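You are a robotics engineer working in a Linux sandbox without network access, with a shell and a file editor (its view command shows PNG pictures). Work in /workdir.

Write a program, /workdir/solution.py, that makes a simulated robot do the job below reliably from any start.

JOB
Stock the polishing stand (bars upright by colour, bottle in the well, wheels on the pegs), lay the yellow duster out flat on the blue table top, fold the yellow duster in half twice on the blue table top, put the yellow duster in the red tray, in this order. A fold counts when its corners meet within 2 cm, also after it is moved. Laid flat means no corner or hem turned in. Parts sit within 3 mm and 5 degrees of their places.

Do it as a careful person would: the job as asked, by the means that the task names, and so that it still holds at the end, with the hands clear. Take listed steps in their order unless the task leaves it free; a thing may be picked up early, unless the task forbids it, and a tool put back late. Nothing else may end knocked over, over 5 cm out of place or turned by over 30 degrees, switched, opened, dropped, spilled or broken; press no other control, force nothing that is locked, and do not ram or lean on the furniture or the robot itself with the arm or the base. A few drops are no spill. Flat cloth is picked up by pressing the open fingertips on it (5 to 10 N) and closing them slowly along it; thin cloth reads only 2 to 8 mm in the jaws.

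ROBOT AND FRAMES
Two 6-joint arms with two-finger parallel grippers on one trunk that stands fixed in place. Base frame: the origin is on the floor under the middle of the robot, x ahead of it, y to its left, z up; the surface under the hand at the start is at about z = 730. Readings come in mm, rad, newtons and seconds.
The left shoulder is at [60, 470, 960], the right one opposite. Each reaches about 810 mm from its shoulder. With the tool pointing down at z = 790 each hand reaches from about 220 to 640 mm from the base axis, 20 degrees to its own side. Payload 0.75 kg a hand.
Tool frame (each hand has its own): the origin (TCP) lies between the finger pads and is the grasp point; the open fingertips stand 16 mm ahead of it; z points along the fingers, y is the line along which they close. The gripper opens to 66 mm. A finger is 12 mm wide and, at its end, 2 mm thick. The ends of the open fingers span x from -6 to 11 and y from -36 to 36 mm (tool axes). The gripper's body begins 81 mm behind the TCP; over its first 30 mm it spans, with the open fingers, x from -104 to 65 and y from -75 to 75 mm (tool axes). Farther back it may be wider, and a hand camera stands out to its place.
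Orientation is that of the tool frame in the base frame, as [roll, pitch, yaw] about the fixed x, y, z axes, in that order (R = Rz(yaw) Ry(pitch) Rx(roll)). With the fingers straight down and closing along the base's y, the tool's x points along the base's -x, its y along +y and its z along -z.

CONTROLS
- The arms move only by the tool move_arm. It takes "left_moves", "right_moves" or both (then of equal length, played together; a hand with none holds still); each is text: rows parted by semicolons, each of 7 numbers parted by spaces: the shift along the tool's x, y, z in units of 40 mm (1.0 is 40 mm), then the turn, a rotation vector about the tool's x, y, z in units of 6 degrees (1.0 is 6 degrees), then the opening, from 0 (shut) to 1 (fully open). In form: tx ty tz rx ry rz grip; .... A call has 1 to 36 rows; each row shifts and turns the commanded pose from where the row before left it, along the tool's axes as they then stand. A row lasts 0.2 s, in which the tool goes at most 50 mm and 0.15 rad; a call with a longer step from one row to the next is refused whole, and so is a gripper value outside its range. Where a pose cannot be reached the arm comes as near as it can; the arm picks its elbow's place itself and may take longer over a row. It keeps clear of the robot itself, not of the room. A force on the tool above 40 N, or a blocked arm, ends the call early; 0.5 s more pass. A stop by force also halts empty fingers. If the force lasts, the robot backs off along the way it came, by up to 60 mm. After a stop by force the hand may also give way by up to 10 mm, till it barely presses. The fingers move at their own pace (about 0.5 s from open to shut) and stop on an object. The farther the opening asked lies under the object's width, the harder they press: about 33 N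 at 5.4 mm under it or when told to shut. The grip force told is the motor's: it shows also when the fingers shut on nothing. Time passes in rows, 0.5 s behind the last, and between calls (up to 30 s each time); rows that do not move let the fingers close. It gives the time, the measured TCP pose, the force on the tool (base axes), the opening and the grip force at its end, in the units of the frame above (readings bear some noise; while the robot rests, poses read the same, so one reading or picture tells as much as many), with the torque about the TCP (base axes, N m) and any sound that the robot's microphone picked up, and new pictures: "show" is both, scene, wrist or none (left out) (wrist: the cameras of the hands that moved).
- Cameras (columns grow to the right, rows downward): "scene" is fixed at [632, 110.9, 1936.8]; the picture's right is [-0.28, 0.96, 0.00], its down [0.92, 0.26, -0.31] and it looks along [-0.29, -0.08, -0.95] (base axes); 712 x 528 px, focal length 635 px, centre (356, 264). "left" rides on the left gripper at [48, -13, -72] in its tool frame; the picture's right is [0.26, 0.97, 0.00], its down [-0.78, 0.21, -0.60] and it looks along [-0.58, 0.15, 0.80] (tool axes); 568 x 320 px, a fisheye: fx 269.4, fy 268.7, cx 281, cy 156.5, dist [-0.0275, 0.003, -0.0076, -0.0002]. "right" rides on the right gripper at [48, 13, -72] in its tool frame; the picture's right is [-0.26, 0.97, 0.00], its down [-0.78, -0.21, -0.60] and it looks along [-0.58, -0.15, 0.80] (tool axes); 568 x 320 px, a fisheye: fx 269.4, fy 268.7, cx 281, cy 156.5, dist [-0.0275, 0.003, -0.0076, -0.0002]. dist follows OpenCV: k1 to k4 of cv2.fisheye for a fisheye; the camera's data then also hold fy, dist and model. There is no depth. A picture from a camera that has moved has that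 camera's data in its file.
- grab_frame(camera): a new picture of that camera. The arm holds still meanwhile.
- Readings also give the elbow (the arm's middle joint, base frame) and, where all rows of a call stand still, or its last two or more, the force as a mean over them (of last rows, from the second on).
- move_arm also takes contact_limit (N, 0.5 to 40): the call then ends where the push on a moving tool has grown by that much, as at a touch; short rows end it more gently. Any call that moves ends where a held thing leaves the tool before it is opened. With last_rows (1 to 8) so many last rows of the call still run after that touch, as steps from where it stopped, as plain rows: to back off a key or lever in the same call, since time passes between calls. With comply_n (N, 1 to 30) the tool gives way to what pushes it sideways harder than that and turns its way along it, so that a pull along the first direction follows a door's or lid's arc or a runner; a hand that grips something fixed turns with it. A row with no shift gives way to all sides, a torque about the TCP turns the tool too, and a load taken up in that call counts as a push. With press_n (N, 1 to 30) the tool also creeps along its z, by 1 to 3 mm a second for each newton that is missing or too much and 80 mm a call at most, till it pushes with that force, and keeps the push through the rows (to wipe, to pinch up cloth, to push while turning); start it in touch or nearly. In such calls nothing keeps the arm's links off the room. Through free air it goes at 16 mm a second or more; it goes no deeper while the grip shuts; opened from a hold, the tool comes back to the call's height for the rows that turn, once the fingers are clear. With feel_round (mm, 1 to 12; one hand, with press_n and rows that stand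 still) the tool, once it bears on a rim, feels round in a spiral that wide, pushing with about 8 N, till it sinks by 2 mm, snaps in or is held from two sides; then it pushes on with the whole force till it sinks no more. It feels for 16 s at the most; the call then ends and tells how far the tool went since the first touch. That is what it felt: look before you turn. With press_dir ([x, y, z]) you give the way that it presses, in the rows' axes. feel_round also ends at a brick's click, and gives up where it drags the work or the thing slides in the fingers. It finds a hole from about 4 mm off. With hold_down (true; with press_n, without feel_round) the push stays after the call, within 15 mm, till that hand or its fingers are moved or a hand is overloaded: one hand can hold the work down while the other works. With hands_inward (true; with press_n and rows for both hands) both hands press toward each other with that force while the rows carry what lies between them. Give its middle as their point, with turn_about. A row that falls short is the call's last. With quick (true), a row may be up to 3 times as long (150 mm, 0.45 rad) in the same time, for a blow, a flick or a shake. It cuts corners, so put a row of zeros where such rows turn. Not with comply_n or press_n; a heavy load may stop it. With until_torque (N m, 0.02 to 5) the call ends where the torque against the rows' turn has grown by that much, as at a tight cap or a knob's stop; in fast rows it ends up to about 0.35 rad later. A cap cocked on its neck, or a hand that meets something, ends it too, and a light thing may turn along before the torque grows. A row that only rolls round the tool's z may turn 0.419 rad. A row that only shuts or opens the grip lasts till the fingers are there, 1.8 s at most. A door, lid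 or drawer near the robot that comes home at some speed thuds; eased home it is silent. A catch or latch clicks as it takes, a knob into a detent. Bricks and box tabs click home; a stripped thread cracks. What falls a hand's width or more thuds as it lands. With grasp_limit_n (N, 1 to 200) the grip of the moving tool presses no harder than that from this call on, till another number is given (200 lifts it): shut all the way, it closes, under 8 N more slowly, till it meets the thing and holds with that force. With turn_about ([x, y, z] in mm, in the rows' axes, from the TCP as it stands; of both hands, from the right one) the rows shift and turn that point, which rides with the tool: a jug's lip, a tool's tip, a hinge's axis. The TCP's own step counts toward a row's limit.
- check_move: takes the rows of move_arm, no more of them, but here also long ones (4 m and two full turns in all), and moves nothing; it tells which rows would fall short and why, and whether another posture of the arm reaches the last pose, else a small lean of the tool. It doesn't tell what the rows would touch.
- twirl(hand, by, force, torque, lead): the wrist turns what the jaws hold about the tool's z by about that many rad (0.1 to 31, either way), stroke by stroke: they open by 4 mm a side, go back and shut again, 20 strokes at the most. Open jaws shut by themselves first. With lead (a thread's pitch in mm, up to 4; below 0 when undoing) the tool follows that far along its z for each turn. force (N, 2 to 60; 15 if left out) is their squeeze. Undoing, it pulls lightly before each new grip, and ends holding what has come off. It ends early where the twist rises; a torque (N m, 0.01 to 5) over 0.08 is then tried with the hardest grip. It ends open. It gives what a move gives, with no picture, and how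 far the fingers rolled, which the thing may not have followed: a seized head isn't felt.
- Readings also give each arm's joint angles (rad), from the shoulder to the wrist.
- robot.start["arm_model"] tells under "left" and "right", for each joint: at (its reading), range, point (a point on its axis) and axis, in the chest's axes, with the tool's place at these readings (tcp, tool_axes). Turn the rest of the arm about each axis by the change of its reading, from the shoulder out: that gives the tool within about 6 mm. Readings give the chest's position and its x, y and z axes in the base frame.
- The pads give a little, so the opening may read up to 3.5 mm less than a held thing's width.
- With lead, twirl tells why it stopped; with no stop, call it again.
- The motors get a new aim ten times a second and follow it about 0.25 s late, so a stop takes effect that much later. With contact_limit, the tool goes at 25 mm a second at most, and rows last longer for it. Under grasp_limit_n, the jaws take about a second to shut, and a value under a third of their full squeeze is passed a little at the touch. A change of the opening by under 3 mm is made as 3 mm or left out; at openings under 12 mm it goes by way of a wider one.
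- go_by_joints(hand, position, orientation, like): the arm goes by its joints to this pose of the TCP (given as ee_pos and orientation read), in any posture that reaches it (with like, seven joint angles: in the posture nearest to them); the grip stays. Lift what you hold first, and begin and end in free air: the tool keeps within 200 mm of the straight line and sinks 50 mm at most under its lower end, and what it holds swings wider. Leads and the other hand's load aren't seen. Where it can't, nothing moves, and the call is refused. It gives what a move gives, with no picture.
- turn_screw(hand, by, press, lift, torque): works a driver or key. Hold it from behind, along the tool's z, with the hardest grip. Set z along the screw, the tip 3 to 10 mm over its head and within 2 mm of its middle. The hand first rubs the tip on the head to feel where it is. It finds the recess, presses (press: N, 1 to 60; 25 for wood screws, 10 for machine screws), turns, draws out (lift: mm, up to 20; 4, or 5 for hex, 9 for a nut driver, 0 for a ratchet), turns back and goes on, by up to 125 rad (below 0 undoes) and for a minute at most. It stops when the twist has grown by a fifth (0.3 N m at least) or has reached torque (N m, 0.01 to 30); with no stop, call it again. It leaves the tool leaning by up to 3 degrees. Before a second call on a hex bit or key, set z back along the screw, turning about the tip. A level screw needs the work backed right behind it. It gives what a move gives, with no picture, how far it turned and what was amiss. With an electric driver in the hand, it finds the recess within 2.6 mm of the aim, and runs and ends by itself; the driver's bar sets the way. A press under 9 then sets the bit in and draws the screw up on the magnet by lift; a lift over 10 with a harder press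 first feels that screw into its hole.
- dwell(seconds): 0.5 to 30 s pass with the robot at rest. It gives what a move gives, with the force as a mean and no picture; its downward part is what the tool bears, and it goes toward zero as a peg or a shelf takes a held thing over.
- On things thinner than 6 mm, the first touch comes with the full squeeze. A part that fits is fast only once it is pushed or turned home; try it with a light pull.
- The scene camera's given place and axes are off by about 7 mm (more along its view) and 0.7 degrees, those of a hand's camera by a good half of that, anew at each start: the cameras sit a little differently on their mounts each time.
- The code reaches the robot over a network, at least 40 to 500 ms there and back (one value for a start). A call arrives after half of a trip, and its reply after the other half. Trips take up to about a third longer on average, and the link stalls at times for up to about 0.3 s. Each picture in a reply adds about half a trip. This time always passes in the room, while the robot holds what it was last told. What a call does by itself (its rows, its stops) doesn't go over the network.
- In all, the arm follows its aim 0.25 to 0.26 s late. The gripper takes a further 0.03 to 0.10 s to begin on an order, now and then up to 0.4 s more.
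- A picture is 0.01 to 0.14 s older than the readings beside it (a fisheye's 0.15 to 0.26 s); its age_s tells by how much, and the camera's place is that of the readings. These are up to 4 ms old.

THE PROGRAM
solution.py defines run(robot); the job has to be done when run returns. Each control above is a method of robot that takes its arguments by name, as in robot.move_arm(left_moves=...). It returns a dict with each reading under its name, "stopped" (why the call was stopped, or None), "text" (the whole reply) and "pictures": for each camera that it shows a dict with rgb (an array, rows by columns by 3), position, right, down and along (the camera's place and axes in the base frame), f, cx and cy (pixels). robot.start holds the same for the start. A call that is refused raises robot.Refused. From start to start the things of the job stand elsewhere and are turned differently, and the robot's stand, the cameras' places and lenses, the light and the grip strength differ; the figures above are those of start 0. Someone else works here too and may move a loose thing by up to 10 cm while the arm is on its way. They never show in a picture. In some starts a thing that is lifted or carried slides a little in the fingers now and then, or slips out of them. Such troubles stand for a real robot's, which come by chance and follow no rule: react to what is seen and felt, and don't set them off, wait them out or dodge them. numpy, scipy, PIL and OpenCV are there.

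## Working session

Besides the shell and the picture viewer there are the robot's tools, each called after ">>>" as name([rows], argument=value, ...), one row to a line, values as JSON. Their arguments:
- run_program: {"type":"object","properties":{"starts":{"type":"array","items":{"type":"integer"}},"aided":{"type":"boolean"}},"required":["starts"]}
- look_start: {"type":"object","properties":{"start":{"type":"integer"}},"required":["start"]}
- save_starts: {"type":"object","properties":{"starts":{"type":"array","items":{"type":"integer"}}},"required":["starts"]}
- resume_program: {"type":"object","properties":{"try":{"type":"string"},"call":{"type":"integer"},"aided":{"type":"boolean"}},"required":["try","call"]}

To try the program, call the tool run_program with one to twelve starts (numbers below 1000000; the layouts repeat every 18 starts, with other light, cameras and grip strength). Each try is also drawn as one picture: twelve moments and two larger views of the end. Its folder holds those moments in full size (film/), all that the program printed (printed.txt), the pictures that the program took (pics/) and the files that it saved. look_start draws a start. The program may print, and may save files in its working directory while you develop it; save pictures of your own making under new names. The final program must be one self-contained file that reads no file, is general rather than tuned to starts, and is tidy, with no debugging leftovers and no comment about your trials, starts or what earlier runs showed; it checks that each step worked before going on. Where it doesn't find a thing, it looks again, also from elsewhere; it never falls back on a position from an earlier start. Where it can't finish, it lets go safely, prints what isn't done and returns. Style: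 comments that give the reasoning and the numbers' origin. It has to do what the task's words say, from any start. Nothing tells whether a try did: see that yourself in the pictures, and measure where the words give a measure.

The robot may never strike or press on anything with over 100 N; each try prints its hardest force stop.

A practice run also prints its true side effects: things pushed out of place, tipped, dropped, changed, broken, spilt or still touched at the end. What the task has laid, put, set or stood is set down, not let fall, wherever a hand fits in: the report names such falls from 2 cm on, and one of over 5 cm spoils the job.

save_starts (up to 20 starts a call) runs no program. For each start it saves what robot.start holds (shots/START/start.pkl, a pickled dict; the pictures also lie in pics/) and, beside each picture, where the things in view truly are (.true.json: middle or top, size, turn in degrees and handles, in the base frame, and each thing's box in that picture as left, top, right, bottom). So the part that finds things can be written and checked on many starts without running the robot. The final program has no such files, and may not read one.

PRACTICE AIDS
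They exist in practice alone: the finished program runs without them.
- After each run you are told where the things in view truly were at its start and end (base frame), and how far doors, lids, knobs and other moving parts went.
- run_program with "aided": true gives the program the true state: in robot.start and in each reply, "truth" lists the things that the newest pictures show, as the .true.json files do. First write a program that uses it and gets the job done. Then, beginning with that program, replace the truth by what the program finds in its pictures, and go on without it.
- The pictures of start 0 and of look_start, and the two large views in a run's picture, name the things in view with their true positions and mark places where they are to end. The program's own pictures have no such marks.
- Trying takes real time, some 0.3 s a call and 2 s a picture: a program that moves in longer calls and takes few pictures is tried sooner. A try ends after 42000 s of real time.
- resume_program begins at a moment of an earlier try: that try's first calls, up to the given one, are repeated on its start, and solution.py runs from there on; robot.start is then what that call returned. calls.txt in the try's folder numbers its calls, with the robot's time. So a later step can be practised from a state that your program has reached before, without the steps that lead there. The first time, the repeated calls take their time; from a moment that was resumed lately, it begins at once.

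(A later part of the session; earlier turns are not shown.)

```bash
cd /workdir && cat src/70_duster.py src/80_fold.py
```

```text
# ---------------------------------------------------------------- spreading the duster
#
# The duster keeps a crease wherever it is bent back sharply. So a corner that may be turned in is never
# pinched, and the piece in the jaws, which can't turn over, always goes in front when the duster is laid.

X, Y = np.eye(2)
# A hem is pinched with one finger on the bare table, so that no strip is left over that could turn under.
HEM_DEPTH, HEM_END = SPAN / 2 - 3.5, 15.0
HANG = SIDE - 14                        # of the duster below two such pinches
TRAIL = SIDE * 2 ** 0.5 - 28            # and below one such pinch
LAYER = 2.5                             # the duster's thickness
LONG_GRIP = 185.0
TOE = 15 * DEG                          # bows the hanging duster so that its lower corners point away from the robot


class Spreader(Pincher):
    true_hem = X                        # the direction from the hem that the last lay left free, into the duster

    @property
    def lane(self):
        """From where to where along y the table is free between stand and tray."""
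        return self.stand(box_points(*STAND_BOX))[:, 1].max(), self.tray(TRAY)[:, 1].min()

    @property
    def bed(self):
        """The middle of the duster's place: in that lane, as near as platform and table allow."""
        near = max(PLATFORM_X + 84, self.table.p[0] - TABLE_HALF[0] + 20)
        # The right arm runs out of reach when the table stands far to the left, so keep to the stand's side.
        return np.array([near + SIDE / 2, min(self.lane[0] + SIDE / 2 + 34, np.mean(self.lane))])

    @property
    def farthest(self):
        """How far ahead the fingertips may go, for the rails on the wall."""
        return self.table.p[0] + TABLE_HALF[0] - 46

    def duster(self, height=2.0):
        """The duster's outline in a new picture from above."""
        for _ in range(3):
            view = self.look()
            cloth = cloth_in(view, height)
            if cloth:
                self.find_tray(view)
                return cloth
        raise Lost

    def within_reach(self, middle, apart, toe=0.0):
        """Whether both hands, side by side, can hold the duster so far apart about this point."""
        columns, body = self.obstacles(), hand_points(8)
        return all(any(arm.room(pose) > 0.08 and columns.clearance(pose(body)) > 10 and pose(HAND_BODY)[:, 2].min() > TABLE_Z + 15
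                       for pose in reaching(arm, middle + side * apart / 2 * np.r_[Y, 0], -side * np.pi / 2,
                                            least_lean(apart), self.rolls[arm.name] - side * toe))
                   for arm, side in zip(self.arms, (1, -1)))

    def hem_grip(self, cloth, hem, exact, deeper=0.0, away=False):
        """Both hands' poses as far apart on a hem as they can get, or None. With the hands side by side the
        hem faces the robot, or else `away` from it. An `exact` grip has both corners with the ridges along the hem."""
        stations = [HEM_END, hem.length - HEM_END]
        if not exact:
            stations += [station for trim in (20, 45, 70) for station in (HEM_END + trim, hem.length - HEM_END - trim)
                         if hem.length - trim > LONG_GRIP + 2 * HEM_END]
        options, grips = {}, []
        for arm, station in itertools.product(self.arms, stations):
            at_corner = station < 30 or hem.whole and station > hem.length - 30
            spot = cloth.nearest(hem.start + station * hem.way) + (HEM_DEPTH + deeper) * hem.inward
            turns = (-10, 0, 10) if exact else (-10, 0, 10, 80, 90, 100) if at_corner else (-20, -10, 0, 10, 20, 70, 90, 110)
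            options[arm, station] = self.pinch_options(arm, spot, hem.way, turns, SPAN)
        for left, right in itertools.permutations(stations, 2):
            if (abs(left - right) > min(LONG_GRIP, hem.length - 2 * HEM_END - 1)
                    and (cross(hem.inward, hem.way) * (left - right) < 0) == away):
                pair = self.best_pair(options[self.left, left], options[self.right, right])
                if pair:
                    grips.append((pair[0] - abs(left - right) / 20, *pair[1:]))
        return min(grips, key=lambda grip: grip[0])[1:] if grips else None

    def take_hem(self, hem, grip):
        """Pinch a hem. Returns how far apart to hold the hands, the y for their middle that keeps the duster
        in its lane, and how long it hangs."""
        note("HEM", hem.start, hem.end, hem.chance, hem.doubt)
        apart = self.pinch_both(*grip) - 5
        spare = max(0.0, SIDE - 2 * HEM_END - apart)        # of the held hem, beyond the second hand
        corner_right = norm(tips(self.right)[:2] - hem.start) < hem.length / 2
        self.true_hem = X if spare > 0.8 * SIDE or hem.whole else Y if corner_right else -Y
        return apart, self.bed[1] - spare * (0.45 if corner_right else 0.0), np.hypot(HANG, 0.7 * spare)

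    def fling(self, points, apart, toe=0.0):
        """Lift what both hands hold to the first of the points, take it through the others and let go."""
        here, start = (tips(self.left) + tips(self.right))[:2] / 2, points[0]
        via = at((2 * here + start[:2]) / 3, 0.5 * (start[2] - TABLE_Z))
        self.carry_both([via, start - 45 * UP, start], apart, toe=toe, fling=points[1:])
        cloth_truth(self, "laid")
        self.let_go(*self.arms)

    def lay_back(self, hem, grip):
        """Take the duster by a hem that faces the robot, and lay it on its place from the far edge to the near one."""
        apart, y, length = self.take_hem(hem, grip)
        end, toe = np.array([self.bed[0] - SIDE / 2 + 30, y]), TOE * (apart > LONG_GRIP)
        run = min(265.0, self.farthest - 70 - end[0])
        while run > 200 and not self.within_reach(at(end + run * X, length + 40), apart, toe):
            run -= 5
        note("run", run, apart)
        self.fling(flinging(end, X, run - 230, run, length), apart, toe)

    def lay_forward(self, hem, grip, away):
        """Take the duster by a hem and lay it so that the opposite hem lies before the robot.

        If the held hem faces the robot, this turns the duster over, and that hem is laid back on top of it.
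        """
        apart, y, length = self.take_hem(hem, grip)
        end = np.array([self.bed[0] + SIDE / 2, y])
        start = max(0.0, end[0] - self.farthest + 30)
        while start < 80 and not self.within_reach(at(end - start * X, length + 40), apart):
            start += 5
        points = flinging(end, -X, start, 205, length)
        limit = end[0] - (0 if away else 95)
        while len(points) > 5 and not (points[-1][0] <= limit and self.within_reach(points[-1], apart)
                                       and self.within_reach(at(points[-1], 14), apart) | (not away)):
            points.pop()
        x, height = points[-1][0], points[-1][2] - TABLE_Z
        rest = [(x, 14)] if away else [(x, 0.7 * height), (x - 20, 0.4 * height), (x - 55, 26), (x - 80, 13)]
        note("run", start, apart, x, height)
        if height > 14:
            points += list(paced([points[-1], *(at((x, y), height) for x, height in rest)], 24))[1:]
        self.true_hem = X
        self.fling(points, apart)

    def facing(self, cloth, hem):
        """The turn, and the place for the duster's middle, that bring a hem before both hands; or None."""
        angle = -angle_of(hem.inward)
        outline, ends = ((points - cloth.middle) @ rot_z(angle)[:2, :2].T for points in (cloth.outline, np.array([hem.start, hem.end])))
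        near = self.bed[0] - SIDE / 2 + 8 if hem.length > LONG_GRIP else PLATFORM_X + 135     # close hands lean apart
        goal = np.array([min(near - ends[0, 0], self.farthest + 10 - outline[:, 0].max()), self.lane[0] + 28 - outline[:, 1].min()])
        reach = norm(goal + ends - self.right.shoulder[:2]).min()
        fits = goal[1] + outline[:, 1].max() < self.lane[1] + 10 and reach < 665 and abs(angle) < 75 * DEG    # more crumples it
        return (angle, goal) if fits and (abs(angle) > 10 * DEG or norm(goal - cloth.middle) > 12) else None

    def slide(self, cloth, angle, goal):
        """Press both open fingertips on the duster's middle, and turn and shift it on the table."""
        arm, parts = self.left, eased(max(abs(angle) / 0.1, norm(goal - cloth.middle) / 8))
        heading = bearing(arm, (goal + cloth.middle) / 2) - angle / 2
        for lean in np.arange(0, 37, 9) * DEG:
            path = [tips_at(at(cloth.middle + part * (goal - cloth.middle), 0), heading + part * angle, lean) for part in [0, *parts]]
            if min(arm.room(pose) for pose in [hovering(path[0], 75), *path]) > 0.02:
                break
        note("SLIDE", angle / DEG, cloth.middle, goal)
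        self.touch(arm, path[0], FULL_OPEN, 4)
        self.stroke(arm, [pose.raised(tips(arm)[2] - TABLE_Z) for pose in path[1:]], FULL_OPEN, 4)
        self.go(arm, hovering(arm.pose, FLIGHT), speed=15)
        self.true_hem = X

    def trail(self, cloth, deeper):
        """Hang the duster from one of its tips, which untangles it, and lay it out from there."""
        # It folds most easily along its threads, and those run with the hems.
        places = [(-corner.inward, [(corner.point + (HEM_END + deeper) * leg + (HEM_DEPTH + deeper) * unit(other - other @ leg * leg), leg)
                                    if corner.angle > 70 * DEG else (corner.inside(28 + deeper), leg)
                                    for leg, other in itertools.permutations(corner.legs)])
                  for corner in sorted(cloth.corners(), key=lambda corner: -corner.chance)]
        for arm, (out, spots) in itertools.product(self.arms, places + [(X, [(cloth.middle, X), (cloth.middle, Y)])]):
            options = [option for spot, way in spots for option in self.pinch_options(arm, spot, way, (-10, 0, 10), SPAN + deeper)]
            if options:
                break
        # The tip is to go in front, and the wrist has to be able to turn it there.
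        turn = self.trail_course() - angle_of(out)
        pose = min(options, key=lambda option: option[0] + abs(wrap(heading_of(option[1]) + turn + 45 * DEG)), default=(0, None))[1]
        self.pinch(arm, pose, SPAN + deeper)
        if arm is self.left:
            self.lay_trail(-45 * DEG + np.clip(wrap(heading_of(pose) + turn + 45 * DEG), -0.8, 0.8))
        else:                           # only fetch it
            self.carry(arm, [tips(arm) + 380 * UP, at(self.bed - (60, 60), 380)])

    def trail_course(self):
        return max(42 * DEG, np.arccos(min(1.0, (self.farthest - 75 - PLATFORM_X - 130) / TRAIL)))

    def lay_trail(self, heading):
        """Lay what the left hand holds from the near right to the far left. What hangs lowest is always one of
        the duster's own corners, and that comes to lie before both hands."""
        arm, way = self.left, rot_z(self.trail_course())[:2, 0]
        end = np.array([PLATFORM_X + 130, self.bed[1] - 145]) + TRAIL * way
        start, *points = flinging(end, -way, TRAIL - 240, TRAIL - 10, TRAIL + 15)
        self.carry(arm, [at(tips(arm), max(200, tips(arm)[2] - TABLE_Z)), start - 40 * UP, start], heading, fling=points)
        self.let_go(arm)
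        self.true_hem = X

    def pinning(self, point, level, way, width, step):
        """The pose with one fingertip at a point and the other `width` away along `way`, lower by `step`.
        Without that step the hand has the axes `level`."""
        R = rot(np.arctan(step / max(width, 25)) * np.cross(UP, np.r_[way, 0])) @ level
        return Pose(point - R @ PINCH + R[:, 1] * np.sign(R[:2, 1] @ way) * width / 2, R)

    def unroll(self, spot, way, lead, thickness, turns=(0, -15, 15)):
        """Set the shut jaws down `lead` mm before a spot and slide them there. Then one fingertip pins the duster,
        and the other, a layer higher, strokes on along `way`."""
        options = [(*option, arm) for arm in self.arms
                   for option in self.pinch_options(arm, spot + 33 * way, left_of(way), turns, FULL_OPEN)]
        for _, level, arm in sorted(options, key=lambda option: option[0]):
            along = unit(level.R[:2, 1]) * np.sign(level.R[:2, 1] @ way)
            pin = spot + 25 * (way - along)
            first, last = (self.pinning(at(point, thickness), level.R, along, 0, -LAYER) for point in (pin - lead * along, pin))
            if min(arm.room(first), arm.room(hovering(first, 75))) > 0.02:
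                self.park(self.other(arm))
                self.fly(arm, hovering(first, 75), opening=0)
                self.go(arm, first.raised(4), last.raised(4), speed=10)
                self.press(arm, 4, 4 + thickness)
                pin, widths = tips(arm), np.linspace(13, FULL_OPEN, 11)
                self.stroke(arm, [self.pinning(pin, level.R, along, width, -LAYER) for width in widths], widths, 4)
                note("unroll", arm.name, pin - (0, 0, 730), tips(arm) - pin)
                self.go(arm, hovering(arm.pose, FLIGHT), speed=15)
                return
        note("unroll out of reach")

    def iron(self, cloth, corners):
        """Open corners that are turned onto the duster."""
        middle = cloth.quad().mean(0)
        for corner in corners:
            out, short = unit(corner - middle), norm(cloth.nearest(corner) - corner)
            note("IRON", corner, short)
            spy_corner(self, corner - short * out)
            # The corner's tip lies twice as far in as its fold.
            self.unroll(corner - (2 * short + 15) * out, out, 0, LAYER, range(-45, 46, 15))

    def put_down(self, arm):
        """Lay what one hand holds on the duster's place, clear of stand and tray, and let go."""
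        end = self.bed - (SIDE / 2 - 30, 95)
        try:
            if holding(arm) and tips(arm)[2] > TABLE_Z + 60:
                if arm is self.left:
                    return self.lay_trail(None)
                self.carry(arm, [at(end + step * X, height) for step, height in ((190, 300), (120, 220), (20, 60), (0, 12))],
                           heading_of(arm.pose))
        except Lost:
            pass
        self.let_go(arm)

    def release(self):
        """Put down whatever the hands hold, and take them out of the picture. The left has more reach and goes last."""
        if holding(self.left) and self.right.width < 16:
            self.let_go(self.right)
            self.park(self.right)
        for arm in sorted(self.arms, key=holding):
            if arm.width < 16:
                self.put_down(arm)
            self.park(arm)

    def next_move(self, cloth, done):
        """A letter for the move that the duster needs next, and that move. `done` has the letters so far:
        Trail, Walk along a part of a hem, Lay by a whole hem, Forward, Over, Iron, Rotate, and ! where one failed."""
        failures = done[-6:].count("!")
        lays = "".join(letter for letter in done.split("T")[-1] if letter in "WLFO")
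        share, deeper = cloth.area / SIDE ** 2, 3.0 * (failures % 3)
        # A duster that lies double passes for a smaller one, and a lay by its corners only clamps the layers.
        doubled = lays.endswith("LL") and share < 0.8
        patience = 14 if share > 0.85 or lays.endswith(("O", "F")) else 7 if share > 0.6 else 4
        if not done or doubled or len(lays) + failures >= patience:
            return "T", lambda: self.trail(cloth, 2 * deeper)
        sheet = share > 0.85 and cloth.square()
        if (sheet or lays.endswith(("O", "F"))) and not done.endswith("I"):
            corners = [corner for corner, short in zip(cloth.quad(), cloth.shortfalls())
                       if BLUNT <= short < 45 and (sheet or corner[0] < cloth.middle[0])]
            if corners:
                return "I", lambda: self.iron(cloth, corners)
        # A corner that ironing hasn't opened is turned under. If a fling doesn't free it, it has to come on top.
        over = sheet and lays.endswith("LL")
        # Where the last lay should have left a true hem, it may look less like one.
        trust = {"O": 0.6, "F": 0.6, "W": 0.2}.get(lays[-1:], 0.0)
        hems = cloth.sides() if sheet else [hem for hem in cloth.hems() if hem.chance + trust * (hem.inward @ self.true_hem > 0.5) > 0.58]
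        for whole in (True, False):
            chosen = sorted((hem for hem in hems if hem.whole == whole), key=lambda hem: max(hem.doubt, 2.5)
                            - min(hem.length, SIDE - 10) / 12 - 2 * hem.inward @ self.true_hem - 4 * hem.chance)
            for hem in chosen:
                for away, exact in itertools.product((False, True), (True, False) if whole else (False,)):
                    grip = self.hem_grip(cloth, hem, exact, deeper, away) if whole or not away else None
                    if grip and (away or over):
                        return "F" if away else "O", lambda: self.lay_forward(hem, grip, away)
                    if grip:
                        return "L" if whole else "W", lambda: self.lay_back(hem, grip)
                    move = self.facing(cloth, hem) if whole and not exact and hem.inward[0] > 0.8 and not done.endswith("R") else None
                    if move:
                        return "R", lambda: self.slide(cloth, *move)
        for hem in chosen if "R" not in done[-2:] else ():
            move = self.facing(cloth, hem)
            if move:
                return "R", lambda: self.slide(cloth, *move)
        return "T", lambda: self.trail(cloth, 2 * deeper)

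    def spread(self, rounds=40):
        """Lay the duster out flat. Returns its outline.

        Trailed, it shows a corner with a stretch of its hems. Held there and at a point of one hem, it hangs
        with that corner's other hem free, and so that shows whole when it is laid. By that it is laid out.
        """
        done = ""
        for _ in range(rounds):
            try:
                cloth = self.duster()
                cloth_truth(self, "SPREAD?")
                note("RECT", cloth.frame()[2], cloth.shortfalls(), cloth.area ** .5, [(round(float(k.doubt), 1), round(float(k.chance), 1)) for k in cloth.corners() if k.doubt < 4.5],
                     [(round(h.length), h.whole) for h in cloth.hems()])
                self.done = done
                checkpoint(self)
                # A corner that has been ironed open stands up a little, and so looks shorter.
                if cloth.flat(BLUNT + 4 * done.endswith("I")):
                    return cloth
                letter, move = self.next_move(cloth, done)
                done += letter
                note("DOING", done)
                move()
            except Lost:
                done += "!"
                note("LOST", done, [l.split(", in ")[1] for l in traceback.format_exc().split("\n") if ", in " in l][1:])
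            self.release()
        raise Failed("the duster is not laid out flat")
# ---------------------------------------------------------------- folding, and the tray

FOLD_SHORT, FOLD_ASIDE, FOLD_PULL = 0.0, 0.0, -1.0
FOLD_X = 250.0
END_SPAN, END_OUT = 60.0, 7.0           # the strip's end is straddled this wide, one finger so far outside it
END_TAB, END_ASIDE = -2.0, 0.0
END_TOP, END_DX, END_THICK, END_LEAST, END_STEP, END_SIDE, END_SPEED, END_PITCH = 98.0, 0.0, 2.4, 25.0, 5.0, -1, 13, 25
TRAY_DX, TRAY_SPAN, TRAY_THICK, TRAY_END = 0.0, 52.0, 4.0, 48.0


class Folder(Spreader):
    """Each fold ends with a look at the half that rests, and the hands bring the held end onto that half's end."""

    def taken(self, way, width, middle, *arms):
        """How much of the duster's length each of these hands has in its jaws, judged by the free end along `way`."""
        end, way = self.duster().end(way, width, middle, 90)
        cloth_truth(self, "pinched")
        note("tabs", np.array([SIDE - (end - tips(arm)[:2]) @ way for arm in arms]))
        return [SIDE - (end - tips(arm)[:2]) @ way for arm in arms]

    def fold_across(self, cloth):
        """The first fold. Both hands hang the duster by its near hem, sweep the far half onto the table with its
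        hem toward the robot, and come back with the near half. So the creased hem keeps its side up, and lies flat."""
        middle, ahead, size = cloth.frame()
        near, out = cloth.end(-ahead, size[1], middle, 90)
        spots = {arm: cloth.nearest(near - side * (size[1] / 2 - HEM_END) * left_of(out)) - HEM_DEPTH * out
                 for arm, side in zip(self.arms, (1, -1))}
        pair = self.best_pair(*(self.pinch_options(arm, spot, left_of(out), (0,), SPAN) for arm, spot in spots.items()))
        if not pair:
            raise Lost
        apart = self.pinch_both(*pair[1:]) + np.clip(0.7 * (SIDE - size[1]), 0, 6) + FOLD_PULL
        left, right = self.taken(-out, SIDE, middle, *self.arms)
        tab = (left + right) / 2
        length, start = SIDE - tab, np.array([FOLD_X, self.bed[1] - 10])
        # The lower hem touches down at once and trails 40 mm, so that it can't turn under.
        sweep = [(0, 0.6), (0, 1.1), (25, 0.9), (40 + 0.3 * length, 0.8), (40 + 0.52 * length, 0.68), (40 + 0.62 * length, 0.54)]
        self.carry_both([at(tips(self.left) + tips(self.right), 2 * 40 + TABLE_Z) / 2, *(at(start + step * X, part * length) for step, part in sweep)], apart, 17)
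        end, out = self.duster().end(-X, SIDE, start, 90)
        cloth_truth(self, "up")
        note("end", end, angle_of(-out) / DEG)
        goal, radius = end - (tab + FOLD_SHORT) * out + FOLD_ASIDE * left_of(-out), SIDE / 2 - tab
        arc = [(radius + 5, radius + 5), (0.55 * radius, 0.8 * radius), (0.17 * radius, 0.42 * radius), (3, 24), (0, 11)]
        self.carry_both([at(goal - step * out, height) for step, height in arc], apart, 12, yaw=angle_of(-out) + (right - left) / apart)
        cloth_truth(self, "laid")
        note("tips", tips(self.left), tips(self.right), goal)
        self.let_go(*self.arms)

    def straddle(self, arm, edge, inward, span, out, thickness):
        """Take all the layers at an edge: one finger pins them, while the other comes from `out` mm outside and
        pushes them up into a ridge. A pinch from above would get the top layer only."""
        level = self.pinch_pose(arm, edge + (span / 2 - out) * inward, left_of(inward), span=span)
        if level is None:
            raise Lost

        # The inner finger stands on the layers, and the outer one has to graze the table all the same.
        pin = at(edge + (span - out) * inward, thickness)
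        pose = self.pinning(pin, level.R, -inward, span, thickness)
        self.touch(arm, pose, span, PRESS)
        pin = pin + arm.pose.p - pose.p
        widths = np.r_[np.linspace(span, 13, int(span / END_STEP) - 1)[1:], 0, 0]
        self.stroke(arm, [self.pinning(pin, level.R, -inward, max(width, 6), thickness) for width in widths], widths, PRESS)
        note("pinched", arm.name, pin - (0, 0, 730), tips(arm) - pin, arm.width)
        self.check_hold(arm)

    def fold_along(self, cloth):
        """The second fold: the left hand brings the strip's left end onto its right end."""
        arm, (middle, ahead, size) = self.left, cloth.frame()
        end, out = cloth.end(-END_SIDE * left_of(ahead), size[0], middle, 90)
        self.straddle(arm, cloth.nearest(end + END_DX * ahead), -out, END_SPAN, END_OUT, END_THICK)
        tab, = self.taken(-out, size[0], middle, arm)
        # Only 88 mm are free between the jaws and the fold. On a higher arc the resting half would be dragged.
        start, run, heading = tips(arm)[:2], -(SIDE - 2 * tab) * out, heading_of(arm.pose)
        self.carry(arm, [at(start + part * run, height * END_TOP) for part, height in ((0.06, 0.3), (0.25, 0.8), (0.45, 1), (0.6, 0.95))],
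                   heading, END_SPEED)
        end, way = self.duster().end(-out, size[0], middle, 60)
        cloth_truth(self, "up")
        start, turn = tips(arm)[:2], wrap(angle_of(way) - angle_of(-out))
        run = end - (tab + END_TAB) * way - (END_ASIDE + END_DX) * END_SIDE * left_of(way) - start
        note("end", end, turn / DEG, run)
        self.carry(arm, [at(start + part * run, height) for part, height in ((0.45, 0.68 * END_TOP), (0.88, 36), (1, 16))], heading + turn, END_SPEED)
        cloth_truth(self, "laid")
        note("tips", tips(arm), start + run, np.arccos(-arm.pose.R[2, 2]) / DEG)
        # The rear finger stays, and the front one makes room for the end to unroll.
        parts = np.linspace(0.25, 1, 4)
        self.play({arm: [arm.pose.moved(part * np.r_[20 * way, 6]) for part in parts]}, {arm: np.maximum(13, 40 * parts)})
        self.go(arm, hovering(arm.pose, FLIGHT), speed=15)

    def smooth(self, cloth, way, places, thickness):
        """Flatten the end that the hands have let go of. The places are (to its left, before it, lead) each."""
        middle, ahead, size = cloth.frame()
        way = max((ahead, -ahead, left_of(ahead), -left_of(ahead)), key=lambda side: side @ way)
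        end, way = cloth.end(way, size[int(abs(way @ ahead) > 0.5)], middle, 60)
        for aside, back, lead in places:
            self.unroll(end + aside * left_of(way) - back * way, way, lead, thickness)

    def into_tray(self, cloth):
        """Take the packet by the edge of its last fold, and lay it in the tray with that edge in front."""
        arm, (middle, ahead, size) = self.left, cloth.frame()
        edge, out = cloth.end(left_of(ahead), size[0], middle, 60)
        self.straddle(arm, cloth.nearest(edge + TRAY_DX * ahead), -out, TRAY_SPAN, END_OUT, TRAY_THICK)
        cloth_truth(self, "pinched!")
        way, start = self.tray.R[:2, 1], tips(arm)[:2]
        end, heading = self.tray.p[:2] + TRAY_END * way + TRAY_DX * self.tray.R[:2, 0], heading_of(arm.pose) + angle_of(way) - angle_of(out)
        # Hung up, the layers would shift on each other. So the packet is drawn over the rim.
        self.carry(arm, [at(start + 5 * out, 50), at(end - 130 * way, 70), at(end - 50 * way, 60), at(end - 10 * way, 35), at(end, 18)], heading, 12)
        cloth_truth(self, "laid")
        self.let_go(arm)
```

```bash
cd /workdir && cat dev/folds.py dev/exp.py dev/debug.py dev/main_f1.py dev/main_k5.py; cat dev/resume.txt
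```

```text
def rel(w, tag):
    w.release(); cloth = w.duster(); t = true(w, 'yellow duster')[0]; c = np.array(t['own_corners']) - (0, 0, 730)
    m, ahead, size = cloth.frame(); local = np.c_[(c[:, :2] - m) @ np.array([ahead, left_of(ahead)]).T, c[:, 2]]
    gaps = {'%d%d' % (i, j): round(norm(c[i] - c[j])) for i in range(4) for j in range(i) if norm(c[i] - c[j]) < 120}
    note('=', tag, np.round(local).astype(int).tolist(), 'top', round(t['top_z'] - 730), gaps if len(gaps) < 3 else max(gaps.values()), np.round(size), round(angle_of(ahead) / DEG))
    checkpoint(w); return cloth
def G(**k): globals().update(k)
def straddle2(w, arm, level, edge, inward, span, out, thickness):
    pin = at(edge + (span - out) * inward, thickness)
    pose = w.pinning(pin, level.R, -inward, span, thickness)
    w.touch(arm, pose, span, PRESS)
    pin = pin + arm.pose.p - pose.p
    widths = np.r_[np.linspace(span, 13, int(span / END_STEP) - 1)[1:], 0, 0]
    w.stroke(arm, [w.pinning(pin, level.R, -inward, max(width, 6), thickness) for width in widths], widths, PRESS)
    note("pinched", arm.name, pin - (0, 0, 730), tips(arm) - pin, arm.width)
    w.check_hold(arm)
def hem_hold(w, cloth, span, gap, inset, thick):
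    middle, ahead, size = cloth.frame()
    near, out = cloth.end(-ahead, size[1], middle, 90)
    edges = {arm: cloth.nearest(near - side * (size[1] / 2 - inset) * left_of(out)) for arm, side in zip(w.arms, (1, -1))}
    pair = w.best_pair(*(w.pinch_options(arm, edge - (span / 2 - gap) * out, left_of(out), (0,), span) for arm, edge in edges.items()))
    if not pair: raise Lost
    left, right = pair[1:]; facing = angle_of(left(PINCH) - right(PINCH))
    w.rolls = {"left": heading_of(left) - facing - np.pi, "right": heading_of(right) - facing}
    for arm, level in zip(w.arms, pair[1:]): straddle2(w, arm, level, edges[arm], -out, span, gap, thick)
    apart = norm(tips(w.left) - tips(w.right)) + np.clip(0.7 * (SIDE - size[1]), 0, 6)
    return apart, w.taken(-out, SIDE, middle, *w.arms)
def f1u(w, cloth, span=44., gap=6., inset=15., thick=1., pull=-1., rise=135., short=0., low=13.):
    apart, (left, right) = hem_hold(w, cloth, span, gap, inset, thick); apart += pull
    tab = (left + right) / 2; here = (tips(w.left) + tips(w.right))[:2] / 2; start = np.array([290., w.bed[1] - 5])
    w.carry_both([at(here, 40), at(start, rise)], apart, 15)
    end, out = w.duster().end(X, SIDE, start, 90); cloth_truth(w, 'up'); note('end', end, angle_of(out) / DEG)
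    goal, radius = end - (tab + short) * out, SIDE / 2 - tab
    arc = [(radius + 5, radius + 3), (0.55 * radius, 0.8 * radius), (0.17 * radius, 0.42 * radius), (3, 26), (0, low)]
    w.carry_both([at(goal - step * out, height) for step, height in arc], apart, 12, yaw=angle_of(out) + (left - right) / apart)
    cloth_truth(w, 'laid'); note('tips', tips(w.left), tips(w.right), goal)
    parts = np.linspace(0.25, 1, 4)
    w.play({arm: [arm.pose.moved(part * np.r_[20 * out, 6]) for part in parts] for arm in w.arms}, {arm: np.maximum(13, 40 * parts) for arm in w.arms})
    w.play({arm: line(arm.pose, hovering(arm.pose, FLIGHT), 15) for arm in w.arms})
    return rel(w, 'f1u')
def sm(w, cloth, way, places, thick, tag='sm'): w.smooth(cloth, way, places, thick); return rel(w, tag)
def f1p(w, cloth, inset=8., span=46., tension=4., way=1, low=9., sweep=60., bias=0., spine=None):
    q = cloth.quad(); middle, ahead, size = cloth.frame(); across = left_of(ahead)
    mids = {arm: q[np.argsort(-side * q @ across)[:2]].mean(0) + bias * ahead for arm, side in zip(w.arms, (1, -1))}
    across = unit(mids[w.left] - mids[w.right]); spots = {}
    for arm, side in zip(w.arms, (1, -1)):
        centre, width = cloth.chord((mids[w.left] + mids[w.right]) / 2, across, 24); spots[arm] = centre + side * (width / 2 - inset) * across
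    pair = w.best_pair(*(w.pinch_options(arm, spot, across, (0,), span) for arm, spot in spots.items()))
    if not pair: raise Lost
    left, right = pair[1:]; facing = angle_of(left(PINCH) - right(PINCH))
    w.rolls = {"left": heading_of(left) - facing - np.pi, "right": heading_of(right) - facing}
    for arm, pose in zip(w.arms, pair[1:]): w.touch(arm, pose, span, PRESS)
    apart = norm(tips(w.left) - tips(w.right)) + tension + np.clip(0.7 * (SIDE - width), 0, 6)
    widths = np.r_[np.linspace(span, 13, int(span / 5) - 1)[1:], 0, 0]
    w.hold_still({arm: widths for arm in w.arms}, len(widths), grasp_limit_n=200)
    note('pinched', [(arm.width, arm.pose.p - pose.p) for arm, pose in zip(w.arms, pair[1:])]); w.check_hold(*w.arms); cloth_truth(w, 'pinched!')
    hang = SIDE / 2 - span / 2 + 3; run = hang + sweep
    end = np.array([spine or (460. if way > 0 else 300.), w.bed[1] - 5]); start = end - way * run * X
    w.carry_both([at(middle, 0.6 * hang), at(middle, hang + 25), at(start, hang + 25)], apart, 15); cloth_truth(w, 'hung!')
    lay = [(12, hang + 2), (sweep, 0.86 * hang), (run - 0.72 * hang, 0.72 * hang), (run - 0.45 * hang, 0.56 * hang), (run - 0.2 * hang, 0.32 * hang), (run - 3, 22), (run, low)]
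    w.carry_both([at(start + way * step * X, height) for step, height in lay], apart, 14)
    cloth_truth(w, 'laid'); w.let_go(*w.arms)
    return rel(w, 'f1p')
def f1s(w, c): w.fold_across(c); return rel(w, 'f1s')
def f2(w, c): w.fold_along(c); return rel(w, 'f2')
def t1(w, c): w.into_tray(c); return rel(w, 't1')
def crease(w, cloth, places, floor=4.):
    m, ahead, size = cloth.frame(); edge, out = cloth.end(left_of(ahead), size[0], m, 60)
    for aside, back in places: w.unroll(edge - aside * left_of(out) - back * out, -out, 0, floor + 7.)
    return rel(w, 'crease')
def pk(w, c, sx=-1, sy=-1):
    m, ahead, size = c.frame(); pose = w.viewpoint(w.left, at(m + sx * (size[0] / 2 - 25) * ahead + sy * (size[1] / 2 - 25) * left_of(ahead), 0), -20 * DEG, 0., 80)
    if pose: w.fly(w.left, pose, opening=66); w.look(w.left); w.park()
def lay(w, arms, y, apart, x0, x1, L, headings=None, speed=18, z1=8):
    """hands hang at x0, sweep, end at x1"""
    d = np.sign(x1 - x0); run = abs(x1 - x0); sweep = run - L + 25
    st = [(8, L + 12), (sweep, L - 35), (sweep + 0.62 * (run - sweep), 0.5 * L), (run - 18, 25), (run, z1)]
    w.carry({arm: [at((x0 + d * s, y + side * apart / 2), h) for s, h in st] for arm, side in arms}, speed=speed, headings=headings)
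def iron(w, outs, span=36):
    for arm, out in outs.items():
        w.press(arm, 3, tips(arm)[2] - TABLE_Z - 3)
        here = arm.pose; widths = np.array([13., 20, 27, 34, 40])
        w.play({arm: [here.moved(np.r_[out * k / 2, 0]) for k in widths]}, {arm: widths}, pressing=True, press_n=3, press_dir=list(arm.aim_R.T @ -UP))
        w.go(arm, hovering(arm.pose, FLIGHT), speed=15)
def report(w, tag):
    cloth = w.duster(); c = cloth_truth(w, tag); r = cloth.rectangle()
    note('RECT', np.round(r).tolist(), sides_of(r), cloth.shortfalls(), cloth.area ** .5); checkpoint(w)
    return cloth, c
def near_pair(c):
    k = min(range(4), key=lambda k: c[k, 0] + c[k - 1, 0]); a, b = c[k, :2], c[k - 1, :2]
    a, b = (a, b) if a[1] > b[1] else (b, a); u = unit(a - b); n = np.array([u[1], -u[0]])
    return (a, unit(n - u)), (b, unit(n + u))
def gaps(c):
    return {(i, j): round(norm((c[i] - c[j])[:2])) for i in range(4) for j in range(i) if norm(c[i] - c[j]) < 90}
def quad(cloth):
    """near-right, near-left, far-left, far-right"""
    r = cloth.rectangle(); pts = [k.point for k in cloth.corners()]
    out = []
    for p in r:
        q = min(pts, key=lambda q: norm(q - p)) if pts else p
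        out.append(q if norm(q - p) < 15 else p)
    m = r.mean(0)
    return np.array(sorted(out, key=lambda p: np.arctan2(*(p - m)[::-1]) % (2 * np.pi)))[[2, 1, 0, 3]]
def peek(w, arm, spot, yaw, lean=0., lowest=90):
    pose = w.viewpoint(arm, at(spot, 0), yaw * DEG, lean * DEG, lowest)
    if pose: w.fly(arm, pose, opening=66); return w.look(arm)
def scan(w, arm, a, b, count, yaw=0., lean=-20., height=150.):
    views = []
    for k, p in enumerate(np.linspace(a, b, count)):
        pose = Pose(at(p, height), hand_turn(yaw * DEG, lean * DEG))
        if arm.room(pose) < 0.02: note('no room', p); continue
        w.fly(arm, pose, opening=66) if not views else w.go(arm, pose)
        views.append(w.look(arm))
    w.park(arm); return views
def queued():
    lines = open('/workdir/dev/queue.txt').read().strip().split('\n')
    open('/workdir/dev/queue.txt', 'w').write('\n'.join(lines[1:]) + '\n'); note('JOB', lines[0]); return lines[0]
import pickle, time, traceback
np.set_printoptions(suppress=True, precision=1, linewidth=220)
_OUT = open('out.txt', 'w')
_STATE = {'n': 0, 't': 0, 'log': [], 'w0': time.time()}
def note(*words):
    print('[%d %.0fs %.0fw]' % (_STATE['n'], _STATE['t'], time.time() - _STATE['w0']), *[('%.2f' % w if isinstance(w, float) else w) for w in words], file=_OUT, flush=True)
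class Spy:
    def __init__(s, robot): s.r = robot; s.start = robot.start; s.Refused = robot.Refused; s.truth = robot.start.get('truth')
    def __getattr__(s, name):
        def call(**k):
            r = getattr(s.r, name)(**k); _STATE['n'] += 1; _STATE['t'] = r.get('time', _STATE['t'])
            if r.get('truth'): s.truth = r['truth']
            s.last = r
            if r.get('stopped'): note('STOP', r['stopped'][:70])
            ex = [l for l in r['text'].split('\n') if not l.startswith(('time', 'left_', 'right_', 'chest', 'left joints', 'right joints', 'taken', 'stopped', 'stops so far'))]
            if ex: note('TEXT', ' / '.join(ex)[:200])
            return r
        return call
_look = World.look
def _spy_look(self, arm=None):
    v = _look(self, arm)
    d = dict(rgb=v.rgb.astype(np.uint8), lens=v.lens.__dict__, p=v.pose.p, R=v.pose.R, clear=np.packbits(v.clear), ref=v.reference, name=arm.name if arm else 'scene',
             truth=getattr(self.robot, 'truth', None), hands={a.name: (a.pose.p, a.pose.R, a.width) for a in self.arms}, given={k: self.given[k] + self.errors[k] for k in ('stand', 'table') if k in self.given})
    pickle.dump(d, open('v%03d.pkl' % _STATE['n'], 'wb'))
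    v.number = _STATE['n']
    return v
World.look = _spy_look
def save_world(w, f='world.pkl'):
    pickle.dump(dict(errors=w.errors, given={k: (v.p, v.R) if isinstance(v, Pose) else v for k, v in w.given.items()}, refs=w.references), open(f, 'wb'))
class _P(pickle.Pickler):
    def persistent_id(s, o):
        if isinstance(o, Pose): return ('Pose', o.p, o.R)
        if isinstance(o, Part): return ('Part', o.colour, o.pose.p, o.pose.R)
        if isinstance(o, Arm): return ('Arm', o.name)
        if isinstance(o, (View, Matches, Spy)): return ('none',)
        return None
def checkpoint(w, tag=''):
    note('CHECKPOINT', tag)
    d = {k: v for k, v in w.__dict__.items() if k not in ('robot', 'sightings', 'left', 'right', 'arms')}
    _P(open('ck%03d.pkl' % _STATE['n'], 'wb')).dump(dict(w=d, arms={a.name: a.__dict__ for a in w.arms}, n=_STATE['n'], truth=w.robot.truth))
def restore(cls, robot, path):
    w = cls.__new__(cls); w.robot = Spy(robot); w.left = Arm.__new__(Arm); w.right = Arm.__new__(Arm); w.arms = (w.left, w.right); w.sightings = []
    class U(pickle.Unpickler):
        def persistent_load(s, i): return Pose(i[1], i[2]) if i[0] == 'Pose' else getattr(w, i[1]) if i[0] == 'Arm' else Part(i[1], Pose(i[2], i[3])) if i[0] == 'Part' else None
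    d = U(open(path, 'rb')).load(); w.__dict__.update(d['w'])
    for k, v in d['arms'].items(): getattr(w, k).__dict__.update(v)
    _STATE['n'] = d['n']
    if not w.robot.truth: w.robot.truth = d['truth']
    return w
def resumed(robot):
    """The checkpoint, of those named in dev/resume.txt, that fits the state in which this run begins."""
    if robot.start['time'] < 0.5: return None
    class U(pickle.Unpickler):
        def persistent_load(s, i): return i
    def miss(path):
        d = U(open(path, 'rb')).load()
        return sum(norm(d['arms'][n]['read_pose'][1] - robot.start[n + '_ee_pos']) for n in ('left', 'right'))
    paths = ['/workdir/runs/' + l.strip() for l in open('/workdir/dev/resume.txt') if l.strip()]
    best = min(paths, key=miss); note('resumed', best, miss(best))
    return best
def true(w, name): return [t for t in (w.robot.truth or []) if t['name'] == name]
def cloth_truth(w, tag=''):
    if tag in ('tent', 'sheet', 'laid') or tag.endswith('!'): w.look()
    t = true(w, 'yellow duster')
    if not t: note(tag, 'no cloth truth'); return None
    c = np.array(t[0]['own_corners']); c[:, 2] -= 730
    note(tag, 'CLOTH', c.astype(int).tolist(), 'sides', np.round(norm(c - np.roll(c, -1, 0))).astype(int).tolist(), 'top', t[0]['top_z'] - 730, 'open', t[0].get('lies_open'))
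    return c
def spy_corner(w, spot):
    for arm in sorted(w.arms, key=lambda arm: norm(arm.shoulder[:2] - spot)):
        for lean in (0, 20, 35):
            pose = w.viewpoint(arm, at(spot, 0), bearing(arm, spot), lean * DEG, 80)
            if pose:
                w.park(w.other(arm)); w.fly(arm, pose, opening=66); v = w.look(arm); note('PEEK', spot); return v
def rel(w, tag):
    w.release(); cloth = w.duster(); t = true(w, 'yellow duster')[0]; c = np.array(t['own_corners']) - (0, 0, 730)
    note('=', tag, c.astype(int).tolist(), 'top', t['top_z'] - 730, {'%d%d' % (i, j): round(norm(c[i] - c[j])) for i in range(4) for j in range(i) if norm(c[i] - c[j]) < 120}, np.round(cloth.frame()[2]))
    checkpoint(w); return cloth
def folds(w, cloth):
    w.fold_across(cloth); cloth = rel(w, 'f1')
    w.smooth(cloth, -X, [(118, 62, 0), (-118, 62, 0)], 5.0); cloth = rel(w, 's1')
    m, ahead, size = cloth.frame()
    for side in (1, -1): spy_corner(w, m - (size[0] / 2 - 15) * ahead + side * (size[1] / 2 - 15) * left_of(ahead))
    w.park()
    w.fold_along(cloth); cloth = rel(w, 'f2')
    w.smooth(cloth, -Y, [(25, 85, 15), (-45, 75, 15)], 10.0); cloth = rel(w, 's2')
    w.smooth(cloth, -Y, [(-62, 58, 0)], 10.0); cloth = rel(w, 's3')
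    m, ahead, size = cloth.frame(); spy_corner(w, m - (size[0] / 2 - 15) * ahead - (size[1] / 2 - 15) * left_of(ahead)); w.park()
    w.into_tray(cloth); cloth = rel(w, 'tray')
    m, ahead, size = cloth.frame(); spy_corner(w, m - (size[0] / 2 - 15) * ahead - (size[1] / 2 - 15) * left_of(ahead)); w.park()
def run(robot):
    path = resumed(robot)
    w = restore(Folder, robot, path) if path else Folder(Spy(robot))
    try:
        if not path:
            w.calibrate(); w.stock(); note('STOCKED'); checkpoint(w)
        note('bed', w.bed)
        cloth = w.spread(18); note('FLAT')
        folds(w, cloth)
    except Exception:
        note(traceback.format_exc())
def run(robot):
    w = restore(Folder, robot, resumed(robot))
    try:
        job = queued(); cloth = rel(w, 'start')
        exec(job, globals(), dict(w=w, c=cloth))
    except Exception:
        note(traceback.format_exc())
013_start0/ck199.pkl
013_start1/ck179.pkl
013_start3/ck207.pkl
013_start7/ck196.pkl
016_start0/ck229.pkl
019_start4/ck218.pkl
020_start4/ck240.pkl
021_start4/ck274.pkl
021_start4/ck260.pkl
030_start0/ck269.pkl
039_start16/ck318.pkl
039_start16/ck276.pkl
039_start4/ck320.pkl
045_start0/ck280.pkl
045_start0/ck260.pkl
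045_start12/ck276.pkl
042_start16/ck360.pkl
072_start0/ck278.pkl
079_start0/ck300.pkl
079_start0/ck280.pkl
086_start0/ck334.pkl
086_start0/ck301.pkl
093_start0/ck300.pkl
```

```bash
cd /workdir && cat src/40_parts.py
```

```text
# ---------------------------------------------------------------- finding the parts

def lathed(*profile):
    return np.vstack([ring(radius, z, 20) for radius, z in profile])


# Each kind about its middle, own z up as it is to stand. `coloured` leaves out the bottle's white cap.
SHAPES = {"bar": box_points(-11, 11, -17, 17, -36, 36),
          "bottle": lathed((16, -40), (16, 12), (9, 40)),
          "wheel": lathed((25, -9), (25, 9))}
COLOURED = dict(SHAPES, bottle=lathed((16, -40), (16, 12), (14, 19), (9, 26)))
TRAY_HALF, TRAY_RIM, TRAY_FLOOR = 105.0, 25.0, 4.0
TRAY = box_points(-TRAY_HALF, TRAY_HALF, -TRAY_HALF, TRAY_HALF, 0, TRAY_RIM)
KINDS = {"blue": "bar", "green": "bar", "brown": "bar", "red": "bottle", "grey": "wheel"}
# The ways a kind can rest on the table: upright first, then as it may lie after a fall.
ON_SIDE = rot_y(np.pi / 2)
STANCES = {"bar": [np.eye(3), ON_SIDE, ON_SIDE @ rot_z(np.pi / 2)], "bottle": [np.eye(3), ON_SIDE],
           "wheel": [np.eye(3)]}


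def resting(kind, x, y, yaw=0.0, stance=np.eye(3)):
    return Pose(at((x, y), -(SHAPES[kind] @ stance[2]).min()), rot_z(yaw) @ stance)


def drum_edges(radius, low, high, eye, rims):
    """The two sides of a cylinder about z, and what shows from `eye` of the rims at these heights."""
    edges = []
    for z in rims:
        rim = edge_ring((0, 0, z), radius, ANY, -1, int(2.5 * radius))
        end_shows = eye[2] > high if z == high else eye[2] < low
        edges.append(rim[end_shows | (np.sum(rim[:, 3:6] * (eye - rim[:, :3]), 1) > 0)])
    if norm(eye[:2]) > 1.3 * radius:
        for side in (-1, 1):
            out = rot_z(np.arctan2(eye[1], eye[0]) + side * np.arccos(radius / norm(eye[:2])))[:, 0]
            edges.append(edge_line(radius * out + low * UP, radius * out + high * UP, out, ANY, 2.0))
    return edges


def part_edges(kind, eye):
    """The edges of a part that show from `eye`, in its own frame."""
    if kind == "wheel":
        face = 9.0 * np.sign(eye[2])
        return np.vstack(drum_edges(25.0, -9, 9, eye, (-9, 9)) + [edge_ring((0, 0, face), 5.5, ANY, 1, 24)])
    if kind == "bottle":
        return np.vstack(drum_edges(16.0, -40, 12, eye, [-40]) + drum_edges(8.7, 27, 40, eye, [40]))
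    half, edges = np.diag(SHAPES[kind].max(0)), []
    for k, a, b in itertools.product(range(3), (-1, 1), (-1, 1)):
        faces = a * half[k - 1], b * half[k - 2]
        if any((eye - face) @ face > 0 for face in faces):
            edges.append(edge_line(sum(faces) - half[k], sum(faces) + half[k], unit(faces[0]), ANY, 2.0))
    return np.vstack(edges)


def sharpened(view, kind, pose_of, spread, reaches=(5, 3, 2)):
    """The pose pose_of(x) at which a part's edges lie on the picture's, and the share of them that do."""
    x, hits, sought = fit_edges(view, lambda eye: part_edges(kind, eye.p), lambda x: pose_of(x).inv() * view.pose,
                                spread, reaches)
    return pose_of(x), hits / max(sought, 30)


class Part:
    def __init__(self, colour, pose, match=1.0):
        self.colour, self.kind, self.pose, self.match = colour, KINDS[colour], pose, match

    @property
    def upright(self):
        return abs(self.pose.R[2, 2]) > 0.9

    @property
    def points(self):
        return self.pose(SHAPES[self.kind])


class Outline:
    """The free border of a patch of colour, to which the outline of a convex body is fitted."""

    def __init__(self, view, blob):
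        self.view, self.blob = view, blob
        contours = cv2.findContours(blob.astype(np.uint8), cv2.RETR_EXTERNAL, cv2.CHAIN_APPROX_NONE)[0]
        border = np.vstack(contours)[:, 0]
        border = border[view.shows(border) & grown(view.clear, -2)[border[:, 1], border[:, 0]]]
        # Outlines are convex in a pinhole picture, so work in one that looks straight at the patch.
        ahead = view.lens.rays(mask_pixels(blob).mean(0))
        across = unit(np.cross((0, 1, 0), ahead))
        self.axes = np.c_[across, np.cross(ahead, across), ahead]
        self.border = self.flat(view.lens.rays(border[::max(1, len(border) // 120)]))

    def flat(self, camera_points):
        X = camera_points @ self.axes
        return X[:, :2] / np.maximum(X[:, 2:], 1e-3) * self.view.lens.focal[0]

    def misses(self, points):
        """Pixels by which the border lies outside the body's outline."""
        flat = self.flat(self.view.pose.inv()(points))
        hull = flat[cv2.convexHull(flat.astype(np.float32), returnPoints=False)[:, 0]]
        sides = unit(np.roll(hull, -1, 0) - hull)
        normals = np.c_[sides[:, 1], -sides[:, 0]]
        return (self.border @ normals.T - np.sum(normals * hull, 1)).max(1) + 1.0    # colour ends a pixel early

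    def fit(self, shape, pose_of, spread):
        """The pose pose_of(x) that fits best. A last unknown takes up how generously the patch was cut."""
        spread = np.r_[spread, 1.5]
        x = np.zeros(len(spread))
        for scale in (6.0, 1.2):
            x = least_squares(lambda v: np.r_[softened(self.misses(pose_of(v[:-1])(shape)) + v[-1], scale),
                                              2 * v / spread], x, x_scale=spread, max_nfev=15).x
        return pose_of(x[:-1])

    def match(self, points):
        """The overlap of patch and body, as a part of what either covers in the clear."""
        body, blob = self.view.silhouette(points), grown(self.blob, 1)
        return np.sum(body & blob & self.view.clear) / max(1, np.sum((body | blob) & self.view.clear))


def part_in(view, blob, colour):
    """The resting part that explains a patch best, or None."""
    kind, outline, found = KINDS[colour], Outline(view, blob), []
    if len(outline.border) < 12:
        return None
    for stance in STANCES[kind]:
        lying = stance[2, 2] < 0.5
        x, y, _ = view.lift(mask_pixels(blob).mean(0), resting(kind, 0, 0, 0, stance).p[2] - TABLE_Z)
        yaws = np.arange(0, 180, 45) if kind == "bar" else np.arange(0, 360, 60) if lying else [0]
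        for yaw in np.radians(yaws):
            pose = outline.fit(COLOURED[kind], lambda v: resting(kind, x + v[0], y + v[1], yaw + v[2], stance),
                               (30, 30, 1.0))
            # A part counts as fallen only where that explains its patch clearly better.
            found.append(Part(colour, pose, outline.match(pose(COLOURED[kind])) - 0.05 * lying))
        if max(part.match for part in found) > 0.86:
            break
    part = max(found, key=lambda part: part.match)
    rough = part.pose
    part.pose = sharpened(view, kind, lambda v: rough.moved((v[0], v[1], 0), v[2] * UP), (4, 4, 0.3), (3, 2, 2))[0]
    return part


def tracked(view, part):
    """The part where a picture has it, if that is close to its known place. It need not show whole."""
    pose, share = sharpened(view, part.kind, lambda v: part.pose.moved((v[0], v[1], 0), v[2] * UP),
                            (3, 3, 0.05), (10, 6, 3, 2))
    body = view.silhouette(pose(COLOURED[part.kind])) & view.clear
    coloured = view.painted(part.colour)[body].sum() / max(body.sum(), 200)
    note("tracked", part.colour, share, coloured, pose.p - part.pose.p)
    return Part(part.colour, pose, share) if min(share, coloured) > 0.3 and share + coloured > 1.05 else None


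def patches(view, colour, region):
    """Patches of a part's colour with holes and notches filled, each with its area in mm2."""
    mask = view.painted(colour) & region
    if colour == "grey":
        mask &= view.light > 0.8 * np.median(view.light[region & view.clear])
    for blob in blobs(grown(grown(mask, -1), 1), 40):
        pixels = mask_pixels(blob)
        filled = cv2.fillConvexPoly(blob.astype(np.uint8), cv2.convexHull(pixels.astype(np.int32)), 1) > 0
        distance = norm(view.lift(pixels.mean(0), 20) - view.pose.p)
        yield filled, filled.sum() * (distance / view.lens.focal[0]) ** 2


class Finder(World):
    """Keeps track of the loose parts."""

    def __init__(self, robot):
        super().__init__(robot)
        self.loose, self.seated, self.tray, self.heap = [], [], None, np.zeros((0, 3))

    def find_tray(self, view):
        """The tray is the one large red thing on the table. True if it is found."""
        for blob, area in patches(view, "red", self.over_table(view.spots(), 10)):
            if area > 15000:
                outline, (x, y, _) = Outline(view, blob), view.lift(mask_pixels(blob).mean(0), 10)
                fits = [outline.fit(TRAY, lambda v: on_table(x + v[0], y + v[1], yaw + v[2]), (40, 40, 1.0))
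                        for yaw in (0.0, 45 * DEG)]
                best = max(fits, key=lambda pose: outline.match(pose(TRAY)))
                if outline.match(best(TRAY)) > 0.85:
                    self.tray = on_table(*best.p[:2], wrap(best.yaw, np.pi / 2))
                    return True
        return False

    def on_stand(self, points, margin=0.0):
        return (np.abs(self.stand.inv()(points)[..., :2]) < np.add(PLATE_HALF, margin)).all(-1)

    def parts_seen(self, view):
        region = self.over_table(view.spots(), 10) | self.over_table(view.spots(80), 10)
        stand = view.silhouette(self.stand(box_points(*STAND_BOX)))
        for body in [part.points for part in self.seated] + [self.tray(TRAY)]:
            region &= ~grown(view.silhouette(body), 3)
        region &= ~grown(grown(view.painted("yellow"), -1), 4)      # the duster's shaded folds look brown
        seen = []
        for colour, kind in KINDS.items():
            found = []
            for blob, area in patches(view, colour, region & ~grown(stand, 2) if kind == "wheel" else region):
                # From a bar's end face (750 mm2) to its broadside (2900), less what may be hidden.
                part = part_in(view, blob, colour) if 450 < area < 5000 else None
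                if part and part.match > 0.62 and self.over_table(part.pose.p, -5):
                    found.append(part)
            found.sort(key=lambda part: -part.match)
            seen += found[:len(PEGS) if kind == "wheel" else 1]
        return seen

    def notice(self, view):
        """Bring the loose parts up to date with a picture. Returns those that it shows."""
        def plain(part):
            shown = view.shows(view.project(part.points)).mean()
            return shown > 0.7 and norm(part.pose.p - view.pose.p) < 380 if view.arm else shown > 0.55

        def same(a, b):
            return a.colour == b.colour and (a.kind != "wheel" or norm(a.pose.p - b.pose.p) < 40)

        def gone(part):
            return plain(part) and not view.painted(part.colour)[view.silhouette(part.points)].mean() > 0.25

        seen = [part for part in self.parts_seen(view) if plain(part)]
        if view.arm is None:
            self.heap = view.lift(mask_pixels(grown(view.painted("yellow"), -1))[::10], 10)
        self.loose = seen + [old for old in self.loose if not any(same(old, new) for new in seen) and not gone(old)]
        return seen
```

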